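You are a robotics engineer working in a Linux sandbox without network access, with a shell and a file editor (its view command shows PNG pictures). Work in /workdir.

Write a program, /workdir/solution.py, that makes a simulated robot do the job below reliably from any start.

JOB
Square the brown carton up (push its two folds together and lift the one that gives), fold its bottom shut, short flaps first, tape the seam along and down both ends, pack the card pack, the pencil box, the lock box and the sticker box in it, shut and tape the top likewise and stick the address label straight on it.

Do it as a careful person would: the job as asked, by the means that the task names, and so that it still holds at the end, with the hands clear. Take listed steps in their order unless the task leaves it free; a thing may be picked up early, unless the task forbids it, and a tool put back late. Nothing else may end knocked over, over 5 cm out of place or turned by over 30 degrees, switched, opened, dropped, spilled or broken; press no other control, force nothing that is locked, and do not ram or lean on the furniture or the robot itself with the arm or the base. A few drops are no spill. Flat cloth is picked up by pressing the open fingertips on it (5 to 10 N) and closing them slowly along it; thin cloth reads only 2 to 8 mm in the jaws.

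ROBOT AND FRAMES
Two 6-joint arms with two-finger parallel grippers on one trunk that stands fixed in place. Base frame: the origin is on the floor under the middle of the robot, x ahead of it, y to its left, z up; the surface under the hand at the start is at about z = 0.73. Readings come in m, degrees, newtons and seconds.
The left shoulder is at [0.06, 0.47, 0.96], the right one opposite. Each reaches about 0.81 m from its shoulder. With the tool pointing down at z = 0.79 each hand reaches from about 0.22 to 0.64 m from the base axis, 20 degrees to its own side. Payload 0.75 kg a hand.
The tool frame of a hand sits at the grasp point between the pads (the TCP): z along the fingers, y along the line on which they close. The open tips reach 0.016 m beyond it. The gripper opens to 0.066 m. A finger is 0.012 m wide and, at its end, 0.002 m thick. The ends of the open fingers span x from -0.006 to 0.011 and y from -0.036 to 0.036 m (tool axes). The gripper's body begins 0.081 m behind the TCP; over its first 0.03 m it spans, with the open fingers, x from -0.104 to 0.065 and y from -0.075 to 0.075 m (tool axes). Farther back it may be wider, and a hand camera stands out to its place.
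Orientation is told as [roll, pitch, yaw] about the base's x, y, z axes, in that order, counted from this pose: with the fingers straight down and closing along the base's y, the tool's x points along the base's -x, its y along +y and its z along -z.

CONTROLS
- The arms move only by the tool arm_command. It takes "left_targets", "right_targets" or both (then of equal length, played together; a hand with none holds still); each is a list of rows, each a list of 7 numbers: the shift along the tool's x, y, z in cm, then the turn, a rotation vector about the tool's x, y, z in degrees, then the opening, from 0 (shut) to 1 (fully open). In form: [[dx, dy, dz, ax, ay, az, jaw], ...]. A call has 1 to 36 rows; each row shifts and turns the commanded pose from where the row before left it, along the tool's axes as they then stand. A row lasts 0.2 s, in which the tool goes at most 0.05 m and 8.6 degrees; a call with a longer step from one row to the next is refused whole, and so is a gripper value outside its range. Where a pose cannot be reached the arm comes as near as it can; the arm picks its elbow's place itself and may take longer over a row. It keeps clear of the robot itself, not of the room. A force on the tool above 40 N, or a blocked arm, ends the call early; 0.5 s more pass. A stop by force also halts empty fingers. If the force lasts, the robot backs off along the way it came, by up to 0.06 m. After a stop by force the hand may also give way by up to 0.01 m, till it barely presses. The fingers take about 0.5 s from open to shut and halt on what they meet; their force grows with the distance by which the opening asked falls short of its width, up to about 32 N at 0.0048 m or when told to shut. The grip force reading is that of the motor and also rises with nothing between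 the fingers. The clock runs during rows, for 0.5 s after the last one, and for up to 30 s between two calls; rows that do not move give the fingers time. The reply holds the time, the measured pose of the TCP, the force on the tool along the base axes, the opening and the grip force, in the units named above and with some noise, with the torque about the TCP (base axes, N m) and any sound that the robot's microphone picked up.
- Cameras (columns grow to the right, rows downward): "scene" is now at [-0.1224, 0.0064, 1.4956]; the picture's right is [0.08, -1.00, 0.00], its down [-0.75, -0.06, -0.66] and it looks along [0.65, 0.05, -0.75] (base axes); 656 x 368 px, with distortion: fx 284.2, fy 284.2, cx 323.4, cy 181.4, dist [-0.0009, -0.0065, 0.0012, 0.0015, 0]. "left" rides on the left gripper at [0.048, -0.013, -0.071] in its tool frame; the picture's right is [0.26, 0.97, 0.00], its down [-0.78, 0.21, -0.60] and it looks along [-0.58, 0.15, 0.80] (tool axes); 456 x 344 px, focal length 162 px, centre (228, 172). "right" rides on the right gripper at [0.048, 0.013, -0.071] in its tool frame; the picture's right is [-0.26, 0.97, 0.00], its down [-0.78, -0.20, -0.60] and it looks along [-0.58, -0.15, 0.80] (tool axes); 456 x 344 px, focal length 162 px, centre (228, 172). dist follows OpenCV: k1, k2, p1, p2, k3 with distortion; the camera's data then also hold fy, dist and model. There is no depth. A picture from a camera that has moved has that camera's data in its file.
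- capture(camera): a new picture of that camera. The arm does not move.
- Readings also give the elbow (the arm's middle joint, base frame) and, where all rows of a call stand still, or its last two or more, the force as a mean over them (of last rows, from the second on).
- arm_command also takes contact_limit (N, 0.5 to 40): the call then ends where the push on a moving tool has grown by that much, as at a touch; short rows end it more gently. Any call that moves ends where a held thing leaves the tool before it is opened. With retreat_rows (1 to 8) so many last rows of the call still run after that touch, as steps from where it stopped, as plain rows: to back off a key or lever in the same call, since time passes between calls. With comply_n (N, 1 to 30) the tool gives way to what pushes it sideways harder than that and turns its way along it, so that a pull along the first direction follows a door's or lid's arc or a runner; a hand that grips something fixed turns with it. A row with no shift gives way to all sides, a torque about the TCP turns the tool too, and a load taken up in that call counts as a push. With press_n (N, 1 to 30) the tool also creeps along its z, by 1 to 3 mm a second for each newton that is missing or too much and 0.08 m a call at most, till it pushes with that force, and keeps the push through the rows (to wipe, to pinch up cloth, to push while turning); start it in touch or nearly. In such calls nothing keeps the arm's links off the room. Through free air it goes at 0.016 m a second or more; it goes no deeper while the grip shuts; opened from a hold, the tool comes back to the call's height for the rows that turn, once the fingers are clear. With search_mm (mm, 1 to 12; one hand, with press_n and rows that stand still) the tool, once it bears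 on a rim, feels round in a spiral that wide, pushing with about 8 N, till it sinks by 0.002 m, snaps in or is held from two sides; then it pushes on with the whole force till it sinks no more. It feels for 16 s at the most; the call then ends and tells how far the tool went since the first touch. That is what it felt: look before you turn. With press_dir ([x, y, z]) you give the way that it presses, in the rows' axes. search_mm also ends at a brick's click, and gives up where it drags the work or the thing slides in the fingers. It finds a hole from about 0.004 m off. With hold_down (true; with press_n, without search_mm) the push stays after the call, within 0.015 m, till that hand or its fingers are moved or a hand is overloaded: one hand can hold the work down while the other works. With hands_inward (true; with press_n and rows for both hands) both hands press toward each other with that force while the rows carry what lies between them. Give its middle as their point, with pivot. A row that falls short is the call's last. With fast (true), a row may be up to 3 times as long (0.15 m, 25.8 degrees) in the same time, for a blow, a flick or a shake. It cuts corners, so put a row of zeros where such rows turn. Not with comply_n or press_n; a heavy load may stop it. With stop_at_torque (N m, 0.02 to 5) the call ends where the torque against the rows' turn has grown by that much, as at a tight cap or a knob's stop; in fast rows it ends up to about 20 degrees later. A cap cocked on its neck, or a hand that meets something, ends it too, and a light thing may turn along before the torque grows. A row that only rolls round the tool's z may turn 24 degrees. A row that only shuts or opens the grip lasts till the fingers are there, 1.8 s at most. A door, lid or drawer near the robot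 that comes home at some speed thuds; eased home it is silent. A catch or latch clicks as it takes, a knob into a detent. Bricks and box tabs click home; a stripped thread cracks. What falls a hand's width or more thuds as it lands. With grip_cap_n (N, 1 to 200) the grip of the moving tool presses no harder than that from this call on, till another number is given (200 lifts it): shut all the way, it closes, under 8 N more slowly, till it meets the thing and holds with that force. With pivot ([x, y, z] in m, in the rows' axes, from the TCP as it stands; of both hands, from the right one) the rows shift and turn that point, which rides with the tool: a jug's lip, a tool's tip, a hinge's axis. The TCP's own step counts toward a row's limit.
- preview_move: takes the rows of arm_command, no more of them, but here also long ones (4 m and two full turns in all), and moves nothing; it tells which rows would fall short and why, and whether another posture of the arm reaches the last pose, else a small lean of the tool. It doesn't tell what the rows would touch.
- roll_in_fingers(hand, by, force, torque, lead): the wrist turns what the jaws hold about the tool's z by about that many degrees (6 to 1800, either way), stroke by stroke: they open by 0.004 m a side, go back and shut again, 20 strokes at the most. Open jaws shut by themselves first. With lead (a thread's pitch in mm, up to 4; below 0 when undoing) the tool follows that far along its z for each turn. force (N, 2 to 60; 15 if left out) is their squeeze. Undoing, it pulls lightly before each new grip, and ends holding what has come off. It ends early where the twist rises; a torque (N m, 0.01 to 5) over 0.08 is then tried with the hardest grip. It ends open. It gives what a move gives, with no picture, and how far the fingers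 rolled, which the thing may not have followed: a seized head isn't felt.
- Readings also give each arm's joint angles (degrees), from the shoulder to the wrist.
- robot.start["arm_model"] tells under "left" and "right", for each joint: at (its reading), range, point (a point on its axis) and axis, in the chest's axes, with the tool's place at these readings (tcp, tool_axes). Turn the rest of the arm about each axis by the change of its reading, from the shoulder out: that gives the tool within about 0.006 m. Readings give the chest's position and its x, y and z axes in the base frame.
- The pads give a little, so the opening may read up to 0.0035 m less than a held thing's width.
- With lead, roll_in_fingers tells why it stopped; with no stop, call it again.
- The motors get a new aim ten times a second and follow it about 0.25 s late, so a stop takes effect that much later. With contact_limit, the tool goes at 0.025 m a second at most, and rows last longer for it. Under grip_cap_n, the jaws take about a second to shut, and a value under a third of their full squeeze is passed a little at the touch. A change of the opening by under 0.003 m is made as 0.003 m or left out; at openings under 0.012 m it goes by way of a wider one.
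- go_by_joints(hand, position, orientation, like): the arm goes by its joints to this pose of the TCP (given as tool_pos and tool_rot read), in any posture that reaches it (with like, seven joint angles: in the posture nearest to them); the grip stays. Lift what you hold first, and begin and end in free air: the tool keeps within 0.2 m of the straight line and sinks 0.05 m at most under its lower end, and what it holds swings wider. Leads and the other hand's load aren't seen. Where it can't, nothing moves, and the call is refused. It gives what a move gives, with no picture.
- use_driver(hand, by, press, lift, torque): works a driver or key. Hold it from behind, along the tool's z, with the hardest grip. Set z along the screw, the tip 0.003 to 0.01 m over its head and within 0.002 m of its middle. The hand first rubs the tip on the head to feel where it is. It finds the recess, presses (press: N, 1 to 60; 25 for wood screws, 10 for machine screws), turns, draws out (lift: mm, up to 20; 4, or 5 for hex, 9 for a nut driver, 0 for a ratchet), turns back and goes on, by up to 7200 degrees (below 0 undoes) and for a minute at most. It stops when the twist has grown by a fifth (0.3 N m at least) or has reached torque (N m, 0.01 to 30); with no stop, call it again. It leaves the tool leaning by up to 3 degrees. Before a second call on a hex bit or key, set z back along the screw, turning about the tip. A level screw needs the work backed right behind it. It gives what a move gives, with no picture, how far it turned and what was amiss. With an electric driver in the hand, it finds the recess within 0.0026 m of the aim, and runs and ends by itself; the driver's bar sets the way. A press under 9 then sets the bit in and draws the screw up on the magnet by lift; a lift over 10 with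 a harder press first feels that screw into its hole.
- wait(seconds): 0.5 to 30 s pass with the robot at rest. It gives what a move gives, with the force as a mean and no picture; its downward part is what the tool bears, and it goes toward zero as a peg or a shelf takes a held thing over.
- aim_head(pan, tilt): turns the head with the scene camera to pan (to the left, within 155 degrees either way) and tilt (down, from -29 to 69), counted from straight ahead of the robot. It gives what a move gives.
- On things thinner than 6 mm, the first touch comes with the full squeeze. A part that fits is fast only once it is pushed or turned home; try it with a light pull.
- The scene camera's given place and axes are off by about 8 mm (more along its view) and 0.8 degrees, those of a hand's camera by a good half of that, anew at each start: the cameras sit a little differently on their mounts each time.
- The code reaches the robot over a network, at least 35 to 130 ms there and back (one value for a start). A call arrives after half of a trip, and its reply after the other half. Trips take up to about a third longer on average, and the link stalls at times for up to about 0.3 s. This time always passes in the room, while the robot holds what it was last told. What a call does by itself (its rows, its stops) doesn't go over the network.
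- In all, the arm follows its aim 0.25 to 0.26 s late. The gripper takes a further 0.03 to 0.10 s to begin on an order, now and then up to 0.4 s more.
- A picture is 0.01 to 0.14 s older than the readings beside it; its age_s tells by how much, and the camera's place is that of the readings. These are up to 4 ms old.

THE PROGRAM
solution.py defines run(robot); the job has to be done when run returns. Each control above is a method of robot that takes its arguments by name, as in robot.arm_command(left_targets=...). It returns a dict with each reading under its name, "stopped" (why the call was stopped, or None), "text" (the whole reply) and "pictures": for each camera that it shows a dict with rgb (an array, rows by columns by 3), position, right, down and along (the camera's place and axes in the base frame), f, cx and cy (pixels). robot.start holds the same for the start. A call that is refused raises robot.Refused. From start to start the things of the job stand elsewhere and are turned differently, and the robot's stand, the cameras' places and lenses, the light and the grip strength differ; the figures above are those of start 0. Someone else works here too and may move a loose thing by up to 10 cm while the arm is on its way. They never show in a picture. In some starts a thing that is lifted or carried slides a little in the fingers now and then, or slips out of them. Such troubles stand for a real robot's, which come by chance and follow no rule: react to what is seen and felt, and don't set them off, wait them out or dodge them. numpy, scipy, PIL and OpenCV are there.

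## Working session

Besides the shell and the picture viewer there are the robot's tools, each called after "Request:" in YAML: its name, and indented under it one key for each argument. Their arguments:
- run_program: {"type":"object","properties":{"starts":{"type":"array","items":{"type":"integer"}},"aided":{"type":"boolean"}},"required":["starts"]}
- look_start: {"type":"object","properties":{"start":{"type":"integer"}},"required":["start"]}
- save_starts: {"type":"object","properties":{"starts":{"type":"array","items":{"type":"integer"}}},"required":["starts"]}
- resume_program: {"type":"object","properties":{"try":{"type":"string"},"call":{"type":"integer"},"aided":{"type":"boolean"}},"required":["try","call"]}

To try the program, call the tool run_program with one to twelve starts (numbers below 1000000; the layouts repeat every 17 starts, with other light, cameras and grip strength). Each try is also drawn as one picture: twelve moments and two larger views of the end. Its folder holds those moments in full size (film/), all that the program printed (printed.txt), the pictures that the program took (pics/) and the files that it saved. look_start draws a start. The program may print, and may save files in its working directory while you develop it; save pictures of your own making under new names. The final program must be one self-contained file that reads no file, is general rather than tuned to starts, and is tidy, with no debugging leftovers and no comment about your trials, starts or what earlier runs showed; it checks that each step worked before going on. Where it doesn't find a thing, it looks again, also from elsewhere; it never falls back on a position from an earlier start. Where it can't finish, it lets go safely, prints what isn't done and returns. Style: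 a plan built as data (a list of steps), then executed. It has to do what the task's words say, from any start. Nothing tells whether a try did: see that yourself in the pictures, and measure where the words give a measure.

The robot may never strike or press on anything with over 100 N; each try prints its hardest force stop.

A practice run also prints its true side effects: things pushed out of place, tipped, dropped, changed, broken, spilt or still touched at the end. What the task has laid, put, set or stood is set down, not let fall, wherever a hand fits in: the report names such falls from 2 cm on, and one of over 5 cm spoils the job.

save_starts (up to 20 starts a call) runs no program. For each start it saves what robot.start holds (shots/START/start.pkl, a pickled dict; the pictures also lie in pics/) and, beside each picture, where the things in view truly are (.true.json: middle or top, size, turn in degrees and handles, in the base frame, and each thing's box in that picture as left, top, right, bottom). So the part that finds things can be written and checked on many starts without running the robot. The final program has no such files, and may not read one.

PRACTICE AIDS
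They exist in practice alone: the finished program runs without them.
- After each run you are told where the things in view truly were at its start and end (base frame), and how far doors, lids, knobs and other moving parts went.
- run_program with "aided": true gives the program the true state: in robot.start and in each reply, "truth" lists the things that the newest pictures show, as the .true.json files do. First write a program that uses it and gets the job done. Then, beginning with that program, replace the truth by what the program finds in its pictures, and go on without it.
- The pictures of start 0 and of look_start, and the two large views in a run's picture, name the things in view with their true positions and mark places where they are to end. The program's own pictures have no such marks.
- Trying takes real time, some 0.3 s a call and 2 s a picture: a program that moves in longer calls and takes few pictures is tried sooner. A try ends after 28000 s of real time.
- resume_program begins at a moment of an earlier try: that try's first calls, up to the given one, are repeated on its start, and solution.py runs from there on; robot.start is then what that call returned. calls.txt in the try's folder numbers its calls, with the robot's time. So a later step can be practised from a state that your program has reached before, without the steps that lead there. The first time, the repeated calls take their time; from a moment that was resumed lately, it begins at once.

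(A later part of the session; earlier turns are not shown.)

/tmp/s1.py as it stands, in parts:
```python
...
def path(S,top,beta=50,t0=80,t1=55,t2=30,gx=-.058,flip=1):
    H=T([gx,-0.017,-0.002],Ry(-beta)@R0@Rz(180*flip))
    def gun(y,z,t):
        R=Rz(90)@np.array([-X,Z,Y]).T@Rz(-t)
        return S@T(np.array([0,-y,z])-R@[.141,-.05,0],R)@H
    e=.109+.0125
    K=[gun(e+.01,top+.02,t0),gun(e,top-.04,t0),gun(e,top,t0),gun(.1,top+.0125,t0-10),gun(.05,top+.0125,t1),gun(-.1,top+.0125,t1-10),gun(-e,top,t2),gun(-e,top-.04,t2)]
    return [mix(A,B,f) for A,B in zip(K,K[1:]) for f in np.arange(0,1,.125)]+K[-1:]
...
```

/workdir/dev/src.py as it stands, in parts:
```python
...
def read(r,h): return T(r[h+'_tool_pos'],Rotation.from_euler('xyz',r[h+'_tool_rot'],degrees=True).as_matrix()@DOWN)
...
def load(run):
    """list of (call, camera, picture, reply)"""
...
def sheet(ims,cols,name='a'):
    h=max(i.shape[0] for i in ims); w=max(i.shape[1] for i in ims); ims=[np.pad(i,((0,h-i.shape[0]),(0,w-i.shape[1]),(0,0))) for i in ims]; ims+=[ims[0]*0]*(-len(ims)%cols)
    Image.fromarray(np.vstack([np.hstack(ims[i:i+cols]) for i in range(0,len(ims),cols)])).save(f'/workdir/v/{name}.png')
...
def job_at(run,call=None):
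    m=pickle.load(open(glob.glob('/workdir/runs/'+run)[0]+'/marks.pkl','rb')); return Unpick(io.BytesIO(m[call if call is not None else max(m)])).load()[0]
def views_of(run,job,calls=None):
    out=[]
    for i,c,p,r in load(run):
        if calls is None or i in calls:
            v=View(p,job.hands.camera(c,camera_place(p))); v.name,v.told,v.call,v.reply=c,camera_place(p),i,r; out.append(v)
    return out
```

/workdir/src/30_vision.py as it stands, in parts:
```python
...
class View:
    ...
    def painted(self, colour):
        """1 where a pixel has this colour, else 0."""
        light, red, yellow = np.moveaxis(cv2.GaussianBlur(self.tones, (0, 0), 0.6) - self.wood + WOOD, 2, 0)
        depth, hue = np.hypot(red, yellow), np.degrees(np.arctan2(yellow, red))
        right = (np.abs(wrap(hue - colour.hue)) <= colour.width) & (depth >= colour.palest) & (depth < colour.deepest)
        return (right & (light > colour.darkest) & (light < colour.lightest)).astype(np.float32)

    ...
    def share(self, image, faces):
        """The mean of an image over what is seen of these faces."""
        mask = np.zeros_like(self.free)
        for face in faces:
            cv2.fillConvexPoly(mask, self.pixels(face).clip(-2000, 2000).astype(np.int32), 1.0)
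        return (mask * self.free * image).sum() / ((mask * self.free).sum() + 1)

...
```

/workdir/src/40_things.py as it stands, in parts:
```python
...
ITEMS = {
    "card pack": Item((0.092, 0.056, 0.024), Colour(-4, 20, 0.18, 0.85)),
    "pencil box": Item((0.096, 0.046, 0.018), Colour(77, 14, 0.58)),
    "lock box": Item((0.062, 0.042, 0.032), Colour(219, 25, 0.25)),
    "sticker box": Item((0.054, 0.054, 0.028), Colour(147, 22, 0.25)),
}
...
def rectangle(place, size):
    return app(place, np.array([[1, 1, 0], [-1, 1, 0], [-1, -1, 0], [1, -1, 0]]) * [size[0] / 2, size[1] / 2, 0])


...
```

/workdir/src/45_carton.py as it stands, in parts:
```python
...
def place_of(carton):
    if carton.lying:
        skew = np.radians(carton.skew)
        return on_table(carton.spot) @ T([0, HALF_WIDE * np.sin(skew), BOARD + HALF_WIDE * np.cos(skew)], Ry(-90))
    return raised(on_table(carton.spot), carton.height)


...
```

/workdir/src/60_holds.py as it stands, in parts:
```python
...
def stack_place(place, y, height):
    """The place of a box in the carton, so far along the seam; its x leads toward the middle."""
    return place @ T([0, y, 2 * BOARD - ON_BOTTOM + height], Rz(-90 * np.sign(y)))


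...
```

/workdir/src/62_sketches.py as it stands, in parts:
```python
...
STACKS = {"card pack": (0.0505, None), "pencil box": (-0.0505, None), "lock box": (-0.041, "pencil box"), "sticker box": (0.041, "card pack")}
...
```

```bash
cd /workdir; cat src/50_hands.py
```

```text
# ---------------------------------------------------------------- moving the hands

REST = {"left": np.array([15.0, -15, 120, 10, 65, 0]), "right": np.array([15.0, -15, 120, 10, 65, 0])}
Load = namedtuple("Load", "weight middle points")
NO_LOAD = Load(0.0, np.zeros(3), np.zeros((0, 3)))


def rows_between(a, b, step, turn):
    return max(1, int(np.ceil(max(apart(a, b) / (step, turn)) - 1e-6)))


def joint_line(hand, *stations):
    """Poses along straight lines in joint space."""
    poses = []
    for a, b in zip(stations, stations[1:]):
        count = 1 + int(max(np.abs(b - a).max() / 9, *apart(pose_at(hand, a), pose_at(hand, b)) / (0.036, 7.2)))
        poses += [pose_at(hand, a + (b - a) * share) for share in shares(count)]
    return poses


class Hands:
    """Moves the arms. Poses here are true ones: the joints' offsets and friction are allowed for."""

    def __init__(self, robot):
        self.robot, self.reading, self.heard = robot, robot.start, ""
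        self.offsets = {hand: np.zeros(6) for hand in SIDE}
        self.mount = {hand: inv(self.read(hand)) @ camera_place(robot.start["pictures"][hand]) for hand in SIDE}
        self.camera_error = {camera: np.zeros(6) for camera in ("scene", *SIDE)}
        self.sent = {hand: self.read(hand) for hand in SIDE}
        self.aim = dict(self.sent)
        self.jaw = {hand: min(1.0, self.gap(hand) / WIDE_OPEN) for hand in SIDE}
        self.heading = {hand: np.zeros(6) for hand in SIDE}
        self.trim = {hand: np.zeros(6) for hand in SIDE}
        self.load = {hand: NO_LOAD for hand in SIDE}
        self.room, self.adrift = {}, set(SIDE)

    # readings

    def read(self, hand):
        turn = Rotation.from_euler("xyz", self.reading[hand + "_tool_rot"], degrees=True).as_matrix()
        return T(self.reading[hand + "_tool_pos"], turn @ DOWN)

    def true(self, hand, read_pose, offsets=None):
        joints, load = joints_for(hand, read_pose)[0], self.load[hand]
        flex = JOINT_FLEX * joint_torques(hand, joints, -load.weight * Z, load.middle)
        return pose_at(hand, joints + flex + (self.offsets[hand] if offsets is None else offsets))

    def at(self, hand):
        return self.true(hand, self.read(hand))

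    def tips(self, hand):
        return app(self.at(hand), 0.016 * Z)

    def gap(self, hand):
        return self.reading[hand + "_finger_gap"]

    def moment(self, hand):
        return np.array(self.reading[hand + "_moment"])

    def call(self, control, **arguments):
        reply = getattr(self.robot, control)(**arguments)
        if "left_tool_pos" in reply:
            self.reading = reply
        self.heard += " " + str(reply.get("heard", ""))
        return reply

    # pictures

    def camera(self, name, told, error=None, offsets=None):
        """Where a camera truly is when it is told to be there."""
        error = self.camera_error[name] if error is None else error
        if name == "scene":
            return nudged(told, error)
        return self.true(name, told @ inv(self.mount[name]), offsets) @ nudged(self.mount[name], error)

    def view(self, name):
        picture = self.call("capture", camera=name)["pictures"][name]
        view = View(picture, self.camera(name, camera_place(picture)))
        view.name, view.told = name, camera_place(picture)
        return view

    # moves

    def anchor(self, hand):
        """Makes sure that the robot's commanded pose is the one on record; for a hand in free air."""
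        angles = Rotation.from_matrix(self.sent[hand][:3, :3] @ DOWN).as_euler("xyz", degrees=True)
        with suppress(self.robot.Refused):
            self.call("go_by_joints", hand=hand, position=self.sent[hand][:3, 3].tolist(), orientation=angles.tolist(),
                      like=self.reading[hand + "_joint angles"])
            self.adrift.discard(hand)

    def halted(self, hand):
        """After a stop the robot commands what keeps the hand where it is."""
        self.aim[hand], self.heading[hand], self.trim[hand] = self.at(hand), np.zeros(6), np.zeros(6)
        self.sent[hand] = self.orders(hand, [self.aim[hand]])[0]
        self.adrift.add(hand)

    def orders(self, hand, poses):
        """The poses to command so that the hand truly follows these."""
        before, heading, load, out = joints_for(hand, self.aim[hand])[0], self.heading[hand], self.load[hand], []
        for pose in poses:
            joints, spare = joints_for(hand, pose)
            if spare < -6 or np.abs(joints - before).max() > 200:
                raise Trouble(f"the {hand} arm cannot reach {pose[:3, 3].round(3)} that way")
            heading = np.clip(heading + (joints - before) / 0.3, -1, 1)
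            bearing = (JOINT_GIVE + JOINT_FLEX) * joint_torques(hand, joints, load.weight * Z, load.middle)
            bearing += JOINT_SAG * joint_torques(hand, joints, Z, -0.1 * Z)
            extra = JOINT_LAG * heading + bearing + self.trim[hand] - self.offsets[hand]
            out.append(pose_at(hand, joints + extra))
            before = joints
        self.heading[hand] = heading
        return out

    def play(self, paths, jaws=None, jolts=0, **options):
        """Runs one pose a row for each hand; a jaw is one value or one a row. False if more force stops came than the jolts allowed."""
        count = max(map(len, paths.values()))
        padded = lambda values: list(values) + [values[-1]] * (count - len(values))
        jaws = {hand: padded(np.atleast_1d((jaws or {}).get(hand, self.jaw[hand]))) for hand in paths}
        orders = {hand: self.orders(hand, padded(poses)) for hand, poses in paths.items()}
        done = 0
        while done < count:
            rows, last, source = {hand: [] for hand in paths}, dict(self.sent), []
            for k in range(done, count):
                parts = max(rows_between(last[hand], orders[hand][k], 0.049, 8.5) for hand in paths)
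                if source and len(source) + parts > 36:
                    break
                for hand in paths:
                    start = last[hand]
                    for share in shares(parts):
                        pose = mix(start, orders[hand][k], share)
                        change, last[hand] = inv(last[hand]) @ pose, pose
                        rows[hand].append([*map(float, change[:3, 3] * 100), *map(float, rotv(change[:3, :3])), float(jaws[hand][k])])
                source += [k] * parts
            reply = self.call("arm_command", **{hand + "_targets": rows[hand] for hand in paths}, **options)
            self.sent, done = last, source[-1] + 1
            self.jaw.update({hand: jaws[hand][done - 1] for hand in paths})
            short = [key.split()[0] for key in reply if "out of reach" in key]
            for hand in paths if reply["stopped"] else short:
                self.halted(hand)
            if short:
                raise Trouble(f"the {short[0]} arm fell short of its aim")
            jolts -= bool(reply["stopped"]) and "held thing left" not in reply["stopped"]
            if jolts < 0:
                return False
            for hand in paths:
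                if reply["stopped"] and hand in reply["stopped"].split(":")[0] and self.load[hand].weight:
                    self.load[hand] = NO_LOAD
                    raise Slipped(f"what the {hand} hand carried has slipped out of its fingers")
            if reply["stopped"]:
                done = source[int(reply["stopped"].split("row ")[1].split()[0].strip(":")) - 1]
        self.aim.update({hand: poses[-1] for hand, poses in paths.items()})
        return True

    def move(self, ways, jaws=None, step=0.035, turn=7.0, hold=0, **options):
        """Straight lines through the poses; the hands keep in step from pose to pose."""
        ways = {hand: [way] if isinstance(way, np.ndarray) else list(way) for hand, way in ways.items()}
        paths = {hand: [self.aim[hand]] for hand in ways}
        for k in range(max(map(len, ways.values()))):
            goals = {hand: way[min(k, len(way) - 1)] for hand, way in ways.items()}
            count = max(rows_between(paths[hand][-1], goal, step, turn) for hand, goal in goals.items())
            for hand, goal in goals.items():
                start = paths[hand][-1]
                paths[hand] += [mix(start, goal, share) for share in shares(count)]
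        if not self.play({hand: path[1:] + path[-1:] * hold for hand, path in paths.items()}, jaws, **options):
            raise Trouble("a move was stopped by a force")

    def grip(self, jaws, force=200):
        rows = 3 if force > 30 else 6
        self.play({hand: [self.aim[hand]] * rows for hand in jaws}, jaws, grip_cap_n=force)

    def settle(self, *hands, within=0.002):
        """Takes out what the hands still miss their aim by; for hands in free air."""
        for doubt in (0.5, 0.0):
            off = [hand for hand in hands if np.linalg.norm(self.tips(hand) - app(self.aim[hand], 0.016 * Z)) > within]
            for hand in off:
                miss = joints_for(hand, self.aim[hand])[0] - joints_for(hand, self.at(hand))[0]
                reversal = (np.sign(miss) - self.heading[hand]) * (np.abs(miss) > 0.15)
                self.heading[hand] = self.heading[hand] + reversal
                self.trim[hand] = np.clip(self.trim[hand] + miss * (np.abs(miss) > 0.15) - doubt * reversal * JOINT_LAG, -3, 3)
            if off:
                self.play({hand: [self.aim[hand]] for hand in off})

    # free ways

    def points(self, hand, pose, jaw=None):
        return np.vstack([hand_points(pose, self.jaw[hand] if jaw is None else jaw), app(pose, self.load[hand].points)])

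    def spare(self, hand, pose):
        """How many degrees the joints keep from their ends."""
        joints, spare = joints_for(hand, pose)
        return min(spare + 4, joints_for(hand, pose_at(hand, joints - self.offsets[hand]))[1])

    def hovering(self, hand, pose, by):
        """The pose raised by this much, leaning toward the shoulder as far as the arm needs to reach it."""
        point = app(pose, 0.016 * Z) + by * Z
        axis = unit(np.cross(Z, shoulder(hand) - point))
        poses = [tip(point, rotm(axis * lean) @ pose[:3, :3]) for lean in range(0, 31, 3)]
        return max(poses, key=lambda pose: min(self.spare(hand, pose), 8))

    def clearance(self, hand, poses, jaw=None, ignore=(), other=None):
        """The least room along the poses: from the table, the robot, the things on the table and the other hand."""
        own = np.vstack([self.points(hand, pose, jaw) for pose in poses])
        joints = [joints_for(hand, pose)[0] for pose in poses]
        arm = np.vstack([forearm_points(hand, angles) for angles in joints])
        room = [min(self.spare(hand, pose) for pose in poses) * 0.006, 0.001 * (85 - np.abs(np.diff(joints, axis=0)).max(initial=0)),
                own[:, 2].min() - TABLE + 0.012, off_the_robot(own) + 0.012]
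        for name, boxes in self.room.items():
            for box in boxes if name not in ignore else ():
                room += [box_distance(own, *box).min(), box_distance(arm, *box).min() - 0.03]
        if other is not None:
            theirs = self.points(OTHER[hand], other)
            their_arm = forearm_points(OTHER[hand], joints_for(OTHER[hand], other)[0])
            room += [cdist(own, theirs).min() - 0.025, cdist(own, their_arm).min() - 0.04, cdist(arm, theirs).min() - 0.04]
        return min(room)

    def route(self, hand, goal, jaw, ignore=(), other=None):
        """The shortest of many ways to the goal that keeps clear of everything known."""
        start = self.aim[hand]
        other = self.aim[OTHER[hand]] if other is None else other
        room = lambda poses: self.clearance(hand, poses, jaw, ignore, other)
        ends = room([start]), room([goal])
        first, last = joints_for(hand, start)[0], joints_for(hand, goal)[0]
        random = np.random.default_rng(0)
        near = lambda pose, back, up: joints_for(hand, raised(backed(pose, back), up))[0]
        exits = [(0, 0), (0, 0.05), (0.04, 0.02), (0, 0.1), (0.06, 0.08), (0, 0.17)]
        middles = [[], [REST[hand]], [(first + last) / 2 - [12, 12, 0, 0, 0, 0]]]
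        middles += [[(first + last) / 2 + random.normal(size=6) * [18, 18, 18, 25, 20, 25]] for _ in range(8)]
        ways = [[first, *([near(start, *a)] if any(a) else []), *middle, *([near(goal, *b)] if any(b) else []), last]
                for a in exits for b in exits for middle in middles]
        ways.sort(key=lambda way: np.abs(np.diff(way, axis=0) * [2, 2, 1.5, 1, 1, 1]).max(1).sum())
        best = (-np.inf, None)
        for way in ways:
            poses = joint_line(hand, *way)
            slack = 0.0
            for pose in poses[::-1]:
                needed = min(0.022, *(end - 0.002 + 0.3 * apart(pose, place)[0] for end, place in zip(ends, (start, goal))))
                slack = min(slack, room([pose]) - needed)
                if slack < best[0]:
                    break
            if slack >= 0:
                return poses
            if slack > best[0]:
                best = (slack, poses)
        if best[0] < -0.012:
            raise Trouble(f"no free way for the {hand} hand to {goal[:3, 3].round(3)}")
        return best[1]

    def travel(self, goals, jaws=None, ignore=()):
        """Takes the hands through free air to their goals, together where their ways keep apart."""
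        jaws = jaws or {}
        wide = {hand: max(self.jaw[hand], jaws.get(hand, 0)) for hand in goals}
        for hand in goals:
            self.trim[hand] = np.zeros(6)
        batches = [{hand: None} for hand in goals]
        if len(goals) == 2:
            paths = {hand: self.route(hand, goal, wide[hand], ignore, goals[OTHER[hand]]) for hand, goal in goals.items()}
            pairs = [[path[min(k, len(path) - 1)] for path in paths.values()] for k in range(max(map(len, paths.values())))]
            if all(cdist(*map(self.points, paths, pair)).min() > 0.05 for pair in pairs):
                batches = [paths]
        for batch in batches:
            paths = {hand: path or self.route(hand, goals[hand], wide[hand], ignore) for hand, path in batch.items()}
            if not self.play(paths, jaws):
                raise Trouble("a hand met something on its way")
        for hand in self.adrift & set(goals):
            self.anchor(hand)

    def look_at(self, hand, point, normal):
        """Takes a hand's camera to where it has the squarest view of a point on a face."""
        sights = []
        for yaw, pitch, far, column in itertools.product(range(-160, 180, 20), (-30, -15, 0, 15, 30), (0.2, 0.26), (-0.7, -0.35, 0, 0.35, 0.7)):
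            turn = Rz(yaw) @ Ry(-pitch) @ DOWN @ self.mount[hand][:3, :3]
            ray = turn @ unit([column, -0.45, 1])
            sights.append((ray @ normal + 0.1 * abs(column), T(point - far * ray, turn) @ inv(self.mount[hand])))
        for slant, pose in sorted(sights, key=lambda sight: sight[0]):
            if slant < -0.25 and self.spare(hand, pose) > 8 and self.clearance(hand, [pose], other=self.aim[OTHER[hand]]) > 0.03:
                with suppress(Trouble):
                    return self.travel({hand: pose}, {hand: 0})

    def rest(self, *hands):
        self.travel({hand: pose_at(hand, REST[hand]) for hand in hands or SIDE})
```

```bash
cd /workdir; cat > dev/t18.py <<'EOF'
import pickle,glob,sys,numpy as np,re
names=['card pack','pencil box','lock box','sticker box','red tape gun','label feeder','brown carton inside','carton leaflet']
for d in sorted(sum((glob.glob('/workdir/runs/'+g) for g in sys.argv[1:]),[])):
    try: L=pickle.load(open(d+'/log.pkl','rb'))
    except Exception: continue
    last={}; near={n:9 for n in names}; n=0
    for name,k,r in L:
        if name=='joints': continue
        if 'left_tool_pos' in r:
            for t in last: near[t]=min(near[t],*(np.linalg.norm(np.subtract(r[h+'_tool_pos'],last[t][1])) for h in('left','right')))
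        for t in r.get('truth',[]):
            if t['name'] in names:
                p=np.array(t.get('centre',t.get('top'))); nm=t['name']
                if nm in last and np.linalg.norm(p-last[nm][1])>.012 and near[nm]>(.2 if 'carton' in nm else .045): print(d[-11:],nm,last[nm][0],'->',n,last[nm][1],p,round(near[nm],3))
                last[nm]=(n,p); near[nm]=9
        n+=1
EOF
python3 dev/t18.py '09[5-9]_*' '10*' '111_*' | cut -c1-140 | tail -40
```

```text
111_start46 pencil box 286 -> 287 [ 0.324 -0.065  0.909] [ 0.326 -0.065  0.766] 0.141
111_start46 lock box 300 -> 301 [0.369 0.298 0.746] [0.411 0.274 0.746] 9
111_start46 lock box 301 -> 302 [0.411 0.274 0.746] [0.439 0.259 0.746] 0.069
111_start46 lock box 312 -> 313 [0.437 0.257 0.746] [0.441 0.255 0.79 ] 0.047
111_start46 lock box 313 -> 314 [0.441 0.255 0.79 ] [ 0.325 -0.057  0.924] 0.343
111_start46 lock box 318 -> 319 [ 0.329 -0.055  0.922] [ 0.33  -0.055  0.792] 0.133
111_start46 sticker box 338 -> 339 [0.468 0.176 0.744] [0.454 0.191 0.782] 0.049
111_start46 sticker box 339 -> 340 [0.454 0.191 0.782] [0.522 0.297 0.765] 0.118
111_start46 sticker box 353 -> 354 [0.521 0.298 0.744] [0.523 0.3   0.79 ] 0.049
111_start46 sticker box 354 -> 355 [0.523 0.3   0.79 ] [0.362 0.012 0.92 ] 0.363
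111_start46 sticker box 360 -> 361 [0.369 0.014 0.921] [0.369 0.013 0.794] 0.124
111_start46 card pack 370 -> 371 [0.366 0.019 0.749] [ 0.335 -0.056  0.751] 0.165
111_start46 pencil box 370 -> 371 [ 0.321 -0.067  0.746] [ 0.42  -0.101  0.747] 0.152
111_start46 lock box 370 -> 371 [ 0.327 -0.058  0.771] [ 0.412 -0.095  0.772] 0.129
111_start46 sticker box 370 -> 371 [0.363 0.013 0.775] [ 0.341 -0.059  0.777] 0.141
111_start46 red tape gun 410 -> 411 [ 0.41  -0.476  0.76 ] [ 0.411 -0.476  0.833] 0.101
111_start46 red tape gun 412 -> 413 [ 0.411 -0.476  0.832] [ 0.522 -0.17   1.052] 0.425
111_start46 red tape gun 417 -> 418 [ 0.523 -0.152  1.023] [ 0.51  -0.145  0.946] 0.047
111_start46 red tape gun 423 -> 424 [ 0.504 -0.144  0.939] [ 0.501 -0.141  0.927] 0.049
111_start46 red tape gun 424 -> 425 [ 0.501 -0.141  0.927] [ 0.499 -0.144  0.939] 0.068
111_start46 red tape gun 425 -> 426 [ 0.499 -0.144  0.939] [ 0.496 -0.143  0.964] 0.082
111_start46 red tape gun 426 -> 427 [ 0.496 -0.143  0.964] [ 0.423 -0.103  0.99 ] 0.145
111_start46 red tape gun 430 -> 431 [ 0.413 -0.098  0.98 ] [ 0.393 -0.088  0.979] 0.08
111_start46 red tape gun 431 -> 432 [ 0.393 -0.088  0.979] [ 0.375 -0.074  0.98 ] 0.08
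111_start46 red tape gun 432 -> 433 [ 0.375 -0.074  0.98 ] [ 0.357 -0.066  0.979] 0.077
111_start46 red tape gun 435 -> 436 [ 0.356 -0.066  0.979] [ 0.343 -0.06   0.978] 0.072
111_start46 red tape gun 436 -> 437 [ 0.343 -0.06   0.978] [ 0.325 -0.05   0.978] 0.079
111_start46 red tape gun 437 -> 438 [ 0.325 -0.05   0.978] [ 0.306 -0.041  0.978] 0.079
111_start46 red tape gun 438 -> 439 [ 0.306 -0.041  0.978] [ 0.283 -0.028  0.975] 0.083
111_start46 red tape gun 439 -> 440 [ 0.283 -0.028  0.975] [ 0.26  -0.017  0.971] 0.083
111_start46 red tape gun 440 -> 441 [ 0.26  -0.017  0.971] [ 0.238 -0.005  0.967] 0.083
111_start46 red tape gun 441 -> 442 [ 0.238 -0.005  0.967] [0.216 0.007 0.963] 0.083
111_start46 red tape gun 442 -> 443 [0.216 0.007 0.963] [0.171 0.03  0.926] 0.114
111_start46 red tape gun 446 -> 447 [0.171 0.03  0.924] [0.182 0.026 0.92 ] 0.047
111_start46 red tape gun 452 -> 453 [0.194 0.02  0.909] [0.193 0.02  0.897] 0.059
111_start46 red tape gun 453 -> 454 [0.193 0.02  0.897] [0.205 0.015 1.045] 0.162
111_start46 sticker box 454 -> 455 [ 0.341 -0.064  0.775] [ 0.333 -0.054  0.775] 0.116
111_start46 red tape gun 457 -> 458 [0.205 0.015 1.046] [ 0.41  -0.473  1.023] 0.387
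111_start46 red tape gun 458 -> 459 [ 0.41  -0.473  1.023] [ 0.412 -0.476  0.851] 0.175
111_start46 red tape gun 459 -> 460 [ 0.412 -0.476  0.851] [ 0.41  -0.475  0.77 ] 0.11
```

```bash
cd /workdir; cat src/80_label.py src/45_carton.py
```

```text
# ---------------------------------------------------------------- the label

LABEL_GOAL = T([0.031, 0, LID], Rz(-90))
PEEL = ((0.003, 0, 0.012, 12), (0.009, -0.002, 0.02, 25), (0.017, -0.006, 0.028, 36), (0.025, -0.012, 0.04, 40), (0.03, -0.02, 0.065, 40))


def label_pinch(label, yaw, by=(0, 0, 0), pitch=12, peel=0):
    """The left hand's fingers above and under the label's left front corner, or this far from there."""
    return label @ tip(np.add([-0.017, 0.026, 0.003], by), Ry(peel) @ Rz(yaw) @ Ry(pitch) @ pointing(X, -Z))


def peeling(label, yaw):
    """The poses in which the hand looks at the label, comes up to it, pinches it, and peels it off its backing."""
    coming = [label_pinch(label, yaw, (-0.053, 0.01, 0.037), 25), label_pinch(label, yaw, (-0.028, 0, 0)), label_pinch(label, yaw)]
    return coming + [label_pinch(label, yaw, by, peel=peel) for *by, peel in PEEL]


def laying(goal, yaw, height):
    return label_pinch(goal, yaw, (0.1 * height, 0, height - 0.003), 30)


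def best_yaw(job, label):
    """The way to come at the label that leaves the hand the most room, at the feeder and on the carton."""
    hands, goal = job.hands, place_of(job.carton) @ LABEL_GOAL

    def room(yaw):
        way = [laying(goal, yaw, height) for height in (0.07, 0.035, 0)]
        return min(0.035, hands.clearance("left", peeling(label, yaw), 0.3, ["feeder"]), hands.clearance("left", way, 0, ["carton"]))

    return max(range(-20, -91, -5), key=lambda yaw: room(yaw) - 0.00005 * abs(yaw + 50))


def see_label(views, near, spread):
    """How the label lies in this place's frame, or None if it isn't near; the spread is for its shift and its turn."""
    place = lambda values: nudged(T(), values)
    white = [view.painted(WHITE) for view in views]
    whiteness = lambda fit: max(view.share(image, [rectangle(near @ place(fit.values), LABEL_SIZE)]) for view, image in zip(views, white))
    fits = [Fit(views, lambda values: label_shape(near @ place(values)), [x, y, 0, 0, 0, 0], spread)
            for x in (0, -0.012, 0.012) for y in (0, -0.01, 0.01)]
    best = max(fits, key=lambda fit: fit.score + whiteness(fit))
    print("   label fit", round(best.score, 2), best.seen, round(whiteness(best), 2), best.values)
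    return place(best.values) if best.score > 0.4 and whiteness(best) > 0.35 else None


def take_label(job):
    hands = job.hands
    if job.label_yaw is not None:
        return
    hands.rest()
    feeder = on_table(job.look_for("feeder"))
    label = feeder @ T([-LABEL_AHEAD, 0, LABEL_HEIGHT])
    yaw = best_yaw(job, label)
    hands.travel({"left": peeling(label, yaw)[0]}, {"left": 0.3})
    view = hands.view("left")
    view.uncover(box_points(feeder, FEEDER_SIZE, 1))
    seen = see_label([view], label, (0.008, 0.008, 0.003, 0.3, 0.3, 5))
    if seen is None:
        raise Trouble("the label is not on its feeder")
    _, before, pinch, *peel = peeling(label @ seen, yaw)
    hands.move({"left": before}, step=0.012)
    hands.settle("left", within=0.0015)
    hands.move({"left": pinch}, step=0.008)
    hands.grip({"left": 0})
    hands.move({"left": peel}, step=0.004, turn=4)
    job.label_yaw = yaw


def stick_label(job):
    """The left hand lays the label on the lid, and lets go once the right hand holds it down."""
    hands, yaw = job.hands, job.label_yaw
    if yaw is None:
        return
    goal = lambda: place_of(job.carton) @ LABEL_GOAL
    dab = lambda x, y, z: goal() @ tip([x, y, z], Rz(110) @ Ry(-25) @ DOWN)
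    hands.travel({"left": laying(goal(), yaw, 0.07), "right": shifted(dab(0, 0, 0.11), -0.09 * goal()[:3, 1])}, {"right": 1})
    views = [hands.view(name) for name in ("scene", "right")]
    seen = see_label(views, hands.at("left") @ inv(label_pinch(T(), yaw)), (0.004, 0.004, 0.005, 10, 10, 6))
    if seen is None:
        job.label_yaw = None
        raise Trouble("the label is not in the hand")
    if not job.fit_carton(views, flaps=0.5):
        raise Trouble("the carton is not where it was")
    aim = goal() @ inv(raised(on_table(spot_of(seen)), -TABLE))
    hands.move({"left": laying(aim, yaw, 0.035)}, step=0.012)
    hands.settle("left")
    hands.move({"left": laying(aim, yaw, 0.005)}, step=0.005)
    hands.move({"right": [dab(0.006, -0.006, 0.04), dab(0.006, -0.006, 0.005), pressing("right", dab(0.006, -0.006, 0), -8 * Z)]}, {"right": 0}, step=0.012)
    hands.grip({"left": 0.15})
    job.label_yaw = None
    hands.move({"left": [backed(laying(aim, yaw, 0.005), 0.015), backed(laying(aim, yaw, 0.007), 0.05)]}, step=0.005)
    hands.rest("left")


def rub_label(job):
    """Presses the label on all over, and sees that it lies straight."""
    hands = job.hands
    hands.move({"right": raised(hands.at("right"), 0.05)}, step=0.015)
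    hands.rest()
    for rubbed in (False, True):
        views = [hands.view(name) for name in ("scene", *SIDE)]
        job.fit_carton(views, flaps=0.5)
        goal = place_of(job.carton) @ LABEL_GOAL
        seen = see_label(views, goal, (0.01, 0.01, 0.002, 1, 1, 10))
        if seen is None:
            raise Trouble("the label is not on the carton")
        if not rubbed:
            dab = lambda x, y, z: goal @ tip(app(seen, [x, y, 0]) * [1, 1, 0] + z * Z, Rz(110) @ Ry(-25) @ DOWN)
            hands.travel({"right": dab(0, 0, 0.04)}, {"right": 0})
            for x, y in ((-0.018, -0.026), (-0.018, 0.024), (0.018, 0.024), (0.018, -0.026), (0, 0)):
                hands.move({"right": [raised(hands.at("right"), 0.016), dab(x, y, 0.012), dab(x, y, 0), pressing("right", dab(x, y, 0), -8 * Z)]}, step=0.01)
            hands.move({"right": dab(0, 0, 0.05)}, step=0.015)
            hands.rest()
    if abs(spot_of(seen)[2]) > 10:
        raise Trouble("the label lies askew")

# ---------------------------------------------------------------- the opened carton

# Its place is the middle of its four walls: y along the seam toward the near end, x toward the left long wall.
HALF_WIDE, HALF_LONG, FLAP = 0.075, 0.105, 0.076
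SHORT_HINGE, LONG_HINGE, LID, BOARD = 0.042, 0.046, 0.049, 0.004
ON_FLAPS, ON_BOTTOM = LONG_HINGE + FLAP, LID
Carton = namedtuple("Carton", "spot skew flaps height lying", defaults=(False,))
OPEN, SHUT = (0.0,) * 4, (90.0,) * 4  # the upper flaps: left, near, right, far; inward counts up


def place_of(carton):
    if carton.lying:
        skew = np.radians(carton.skew)
        return on_table(carton.spot) @ T([0, HALF_WIDE * np.sin(skew), BOARD + HALF_WIDE * np.cos(skew)], Ry(-90))
    return raised(on_table(carton.spot), carton.height)


def panels_of(carton, like=None):
    """Walls and flaps as parallelograms, each beginning with its hinge; without the short flaps if the long ones cover them in the like state."""
    covered_up = min((like or carton).flaps[::2]) >= 75
    across, along = HALF_WIDE * Rz(carton.skew)[:, 0] + BOARD / 2 * X, (HALF_LONG + BOARD / 2) * Y
    corners = np.array([across - along, across + along, along - across, -across - along])
    panels = []
    for k, angle in enumerate(np.radians(carton.flaps)):
        start, end, hinge = corners[k], corners[(k + 1) % 4], (LONG_HINGE, SHORT_HINGE)[k % 2] * Z
        run = unit(end - start)
        panels.append([start - hinge, end - hinge, end + hinge, start + hinge])
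        swings = [(hinge, np.cos(angle) * Z + np.sin(angle) * np.cross(Z, run))] if not (k % 2 and covered_up) else []
        for level, way in swings + ([(-hinge, -Z)] if carton.height == ON_FLAPS else []):
            a, b = start + level + BOARD * run * (k % 2), end + level - BOARD * run * (k % 2)
            panels.append([a, b, b + FLAP * way, a + FLAP * way])
    return app(place_of(carton), panels)


def carton_shape(carton, like=None):
    panels = panels_of(carton, like)
    return outline(panels), panels


def carton_fit(views, carton, shift=0.01, skew=1.0, flaps=3.0):
    """How well the carton fits the views near this state, and the state that fits best; the numbers tell how sure this one is."""
    state = lambda values: carton._replace(spot=values[:3], skew=values[3], flaps=tuple(values[4:]))
    fit = Fit(views, lambda values: carton_shape(state(values), carton), [*carton.spot, carton.skew, *carton.flaps],
              [shift, shift, shift * 400, skew, *np.broadcast_to(flaps, 4)])
    smooth = views[0].share(views[0].smooth, panels_of(state(fit.values)))
    return fit.score * (fit.seen >= 20) * min(1, smooth / 0.22), state(fit.values)


def carton_box(carton):
    place = on_table(carton.spot)
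    points = app(inv(place), panels_of(carton).reshape(-1, 3))
    low, high = points.min(0), points.max(0)
    return place @ T((low + high) / 2 * [1, 1, 0]), (*(high - low + BOARD)[:2], high[2] + BOARD)
```

```bash
cd /workdir; sed -i "s/if nm in last and np.linalg.norm(p-last\[nm\]\[1\])>.012 and near\[nm\]>(.2 if 'carton' in nm else .045)/if nm in last and np.linalg.norm(p-last[nm][1])>.02 and abs(p[2]-last[nm][1][2])<.001 and (p[2]<.77 or 'carton' in nm) and n-last[nm][0]<8 and near[nm]>(.2 if 'carton' in nm else .03) and not ('inside' not in nm and .28<p[0]<.46 and -.16<p[1]<.03 and n>200)/" dev/t18.py; python3 dev/t18.py '0[789]*' '10*' '111_*' | cut -c1-140 > /tmp/a.txt; wc -l /tmp/a.txt; grep -v inside /tmp/a.txt | head -30; grep inside /tmp/a.txt | head -12
```

```text
7 /tmp/a.txt
078_start11 pencil box 49 -> 50 [0.443 0.17  0.739] [0.373 0.204 0.739] 0.137
100_start14 card pack 22 -> 23 [ 0.294 -0.111  0.749] [ 0.265 -0.109  0.749] 0.225
/106_start1 card pack 431 -> 432 [0.382 0.035 0.749] [0.389 0.059 0.749] 0.039
111_start39 card pack 225 -> 226 [0.351 0.291 0.742] [0.425 0.28  0.742] 0.048
111_start40 pencil box 237 -> 238 [0.518 0.062 0.739] [0.526 0.081 0.739] 0.229
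111_start46 lock box 300 -> 301 [0.369 0.298 0.746] [0.411 0.274 0.746] 9
111_start46 lock box 301 -> 302 [0.411 0.274 0.746] [0.439 0.259 0.746] 0.069
```

```bash
cd /workdir; grep -l "held thing left" runs/*/log.txt | while read f; do echo "$f: $(grep -B3 -m1 'held thing left' $f | grep -o '^#[0-9]* [0-9]*s [a-z_]*' | tail -1) $(grep -A3 -m1 'held thing left' $f | grep -o 'Trouble.\{0,90\}')"; done | tail -22; grep -n "def painted" -B2 -A14 src/30_vision.py; grep -n "def share" -A12 src/30_vision.py; grep -n "STACKS\b" src/*.py | head -3; grep -n "def stack_place" -A4 src/*.py; grep -n "^ITEMS" -A5 src/40_things.py
```

```text
runs/075_start1/log.txt: #38 76s take 
runs/075_start16/log.txt: #49 90s take 
runs/093_start14/log.txt: #161 285s take_gun Trouble what the right hand carried has slipped out of its fingers
runs/097_start14/log.txt:  Trouble what the right hand carried has slipped out of its fingers
runs/104_start14/log.txt: #132 276s swing_flaps 
runs/104_start5/log.txt: #119 247s pinch_flaps 
runs/105_start0/log.txt: #95 199s swing_flaps 
64-        return np.median(tones, axis=0) if len(tones) else np.zeros(3, np.float32)
65-
66:    def painted(self, colour):
67-        """1 where a pixel has this colour, else 0."""
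68-        light, red, yellow = np.moveaxis(cv2.GaussianBlur(self.tones, (0, 0), 0.6) - self.wood + WOOD, 2, 0)
69-        depth, hue = np.hypot(red, yellow), np.degrees(np.arctan2(yellow, red))
70-        right = (np.abs(wrap(hue - colour.hue)) <= colour.width) & (depth >= colour.palest) & (depth < colour.deepest)
71-        return (right & (light > colour.darkest) & (light < colour.lightest)).astype(np.float32)
72-
73-    @cached_property
74-    def smooth(self):
75-        """1 where the picture shows neither an edge nor the wood's grain."""
76-        light = gaussian_filter1d(self.tones[..., 0], 2, axis=1)
77-        grain = np.hypot(*(order ** 1.2 * gaussian_filter1d(light, 1.1, axis=0, order=order) for order in (1, 2)))
78-        wood = self.plan(grain, TABLE, TABLE_MIDDLE)[self.plan(self.free, TABLE, TABLE_MIDDLE) > 0.9]
79-        return (grain < 0.35 * np.median(wood)).astype(np.float32)
80-
81:    def share(self, image, faces):
82-        """The mean of an image over what is seen of these faces."""
83-        mask = np.zeros_like(self.free)
84-        for face in faces:
85-            cv2.fillConvexPoly(mask, self.pixels(face).clip(-2000, 2000).astype(np.int32), 1.0)
86-        return (mask * self.free * image).sum() / ((mask * self.free).sum() + 1)
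87-
88-    def uncover(self, points):
89-        """Tells that what is dark between these points is not the robot."""
90-        if (app(inv(self.place), points)[:, 2] > 0.03).all():
91-            hull = cv2.convexHull(self.pixels(points).clip(-2000, 2000).astype(np.int32))
92-            cv2.fillConvexPoly(self.free, hull, 1.0)
93-            cv2.polylines(self.free, [hull], True, 1.0, 9)
src/62_sketches.py:11:STACKS = {"card pack": (0.0505, None), "pencil box": (-0.0505, None), "lock box": (-0.041, "pencil box"), "sticker box": (0.041, "card pack")}
src/70_boxes.py:22:    y, under = STACKS[name]
src/70_boxes.py:33:        along = min(abs(STACKS[name][0]) - 0.0195 - 0.0016 * pitch, 0.02, ITEMS[name].size[0] / 2 - 0.013)
src/60_holds.py:67:def stack_place(place, y, height):
src/60_holds.py-68-    """The place of a box in the carton, so far along the seam; its x leads toward the middle."""
src/60_holds.py-69-    return place @ T([0, y, 2 * BOARD - ON_BOTTOM + height], Rz(-90 * np.sign(y)))
src/60_holds.py-70-
src/60_holds.py-71-
4:ITEMS = {
5-    "card pack": Item((0.092, 0.056, 0.024), Colour(-4, 20, 0.18, 0.85)),
6-    "pencil box": Item((0.096, 0.046, 0.018), Colour(77, 14, 0.58)),
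7-    "lock box": Item((0.062, 0.042, 0.032), Colour(219, 25, 0.25)),
8-    "sticker box": Item((0.054, 0.054, 0.028), Colour(147, 22, 0.25)),
9-}
```

```bash
cd /workdir; grep -n "def rectangle" -A4 src/*.py; grep -n "def wood" -B1 -A6 src/30_vision.py; cat > dev/t19.py <<'EOF'
import sys,re; sys.path.insert(0,'/workdir/dev')
from src import *
ims=[]
for run in sorted(glob.glob('/workdir/runs/111_*')):
    txt=open(run+'/log.txt').read(); run=os.path.basename(run)
    marks=[(int(a),b) for a,b in re.findall(r'== (\d+) \[\d+\] pack the (.*)',txt)]
    if len(marks)<2: continue
    job=job_at(run,marks[1][0]); V=views_of(run,job,[c+k for c,_ in marks[1:] for k in (1,2)]); o=[]
    for (c,n),(_,prev) in zip(marks[1:],marks):
        v=[v for v in V if v.name=='left' and c<v.call<=c+2]
        if not v: continue
        v=v[0]; job=job_at(run,c); place=place_of(job.carton); sh=[]
        for name in (prev,n):
            y,under=STACKS[name]; size=ITEMS[name].size
            top=stack_place(place,y,size[2]+(ITEMS[under].size[2] if under else 0))
            sh.append(round(float(v.share(v.painted(ITEMS[name].colour),[rectangle(top,size)])),2))
        o.append((prev[:4],*sh)); ims.append(v.rgb[::2,::2])
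    print(run,o)
sheet(ims[:18],6)
EOF
python3 dev/t19.py
```

```text
src/40_things.py:34:def rectangle(place, size):
src/40_things.py-35-    return app(place, np.array([[1, 1, 0], [-1, 1, 0], [-1, -1, 0], [1, -1, 0]]) * [size[0] / 2, size[1] / 2, 0])
src/40_things.py-36-
src/40_things.py-37-
src/40_things.py-38-def box_shape(place, size):
59-
60:    def wood_tones(self):
61-        """The wood in the middle of the table is the measure of all colours."""
62-        shown = self.plan(self.free, TABLE, TABLE_MIDDLE) > 0.9
63-        tones = self.plan(self.tones, TABLE, TABLE_MIDDLE)[shown] if shown.sum() > 200 else self.tones[self.free > 0]
64-        return np.median(tones, axis=0) if len(tones) else np.zeros(3, np.float32)
65-
66-    def painted(self, colour):
111_start34 [('card', 0.43, 0.0), ('penc', 0.0, 0.0), ('penc', 0.0, 0.0)]
111_start36 [('card', 0.52, 0.0), ('penc', 0.35, 0.0), ('lock', 0.37, 0.0)]
111_start37 [('card', 0.0, 0.0), ('card', 0.0, 0.0)]
111_start39 [('card', 0.42, 0.0), ('penc', 0.0, 0.0), ('penc', 0.0, 0.0)]
111_start40 [('card', 0.5, 0.0), ('penc', 0.0, 0.0), ('penc', 0.0, 0.0)]
111_start41 [('card', 0.46, 0.0), ('penc', 0.34, 0.0), ('lock', 0.36, 0.0)]
111_start42 [('card', 0.45, 0.0), ('penc', 0.29, 0.0), ('lock', 0.36, 0.0)]
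111_start45 [('card', 0.37, 0.0), ('penc', 0.0, 0.0), ('penc', 0.25, 0.0), ('lock', 0.27, 0.0)]
111_start46 [('card', 0.44, 0.0), ('penc', 0.36, 0.0), ('lock', 0.38, 0.0)]
```

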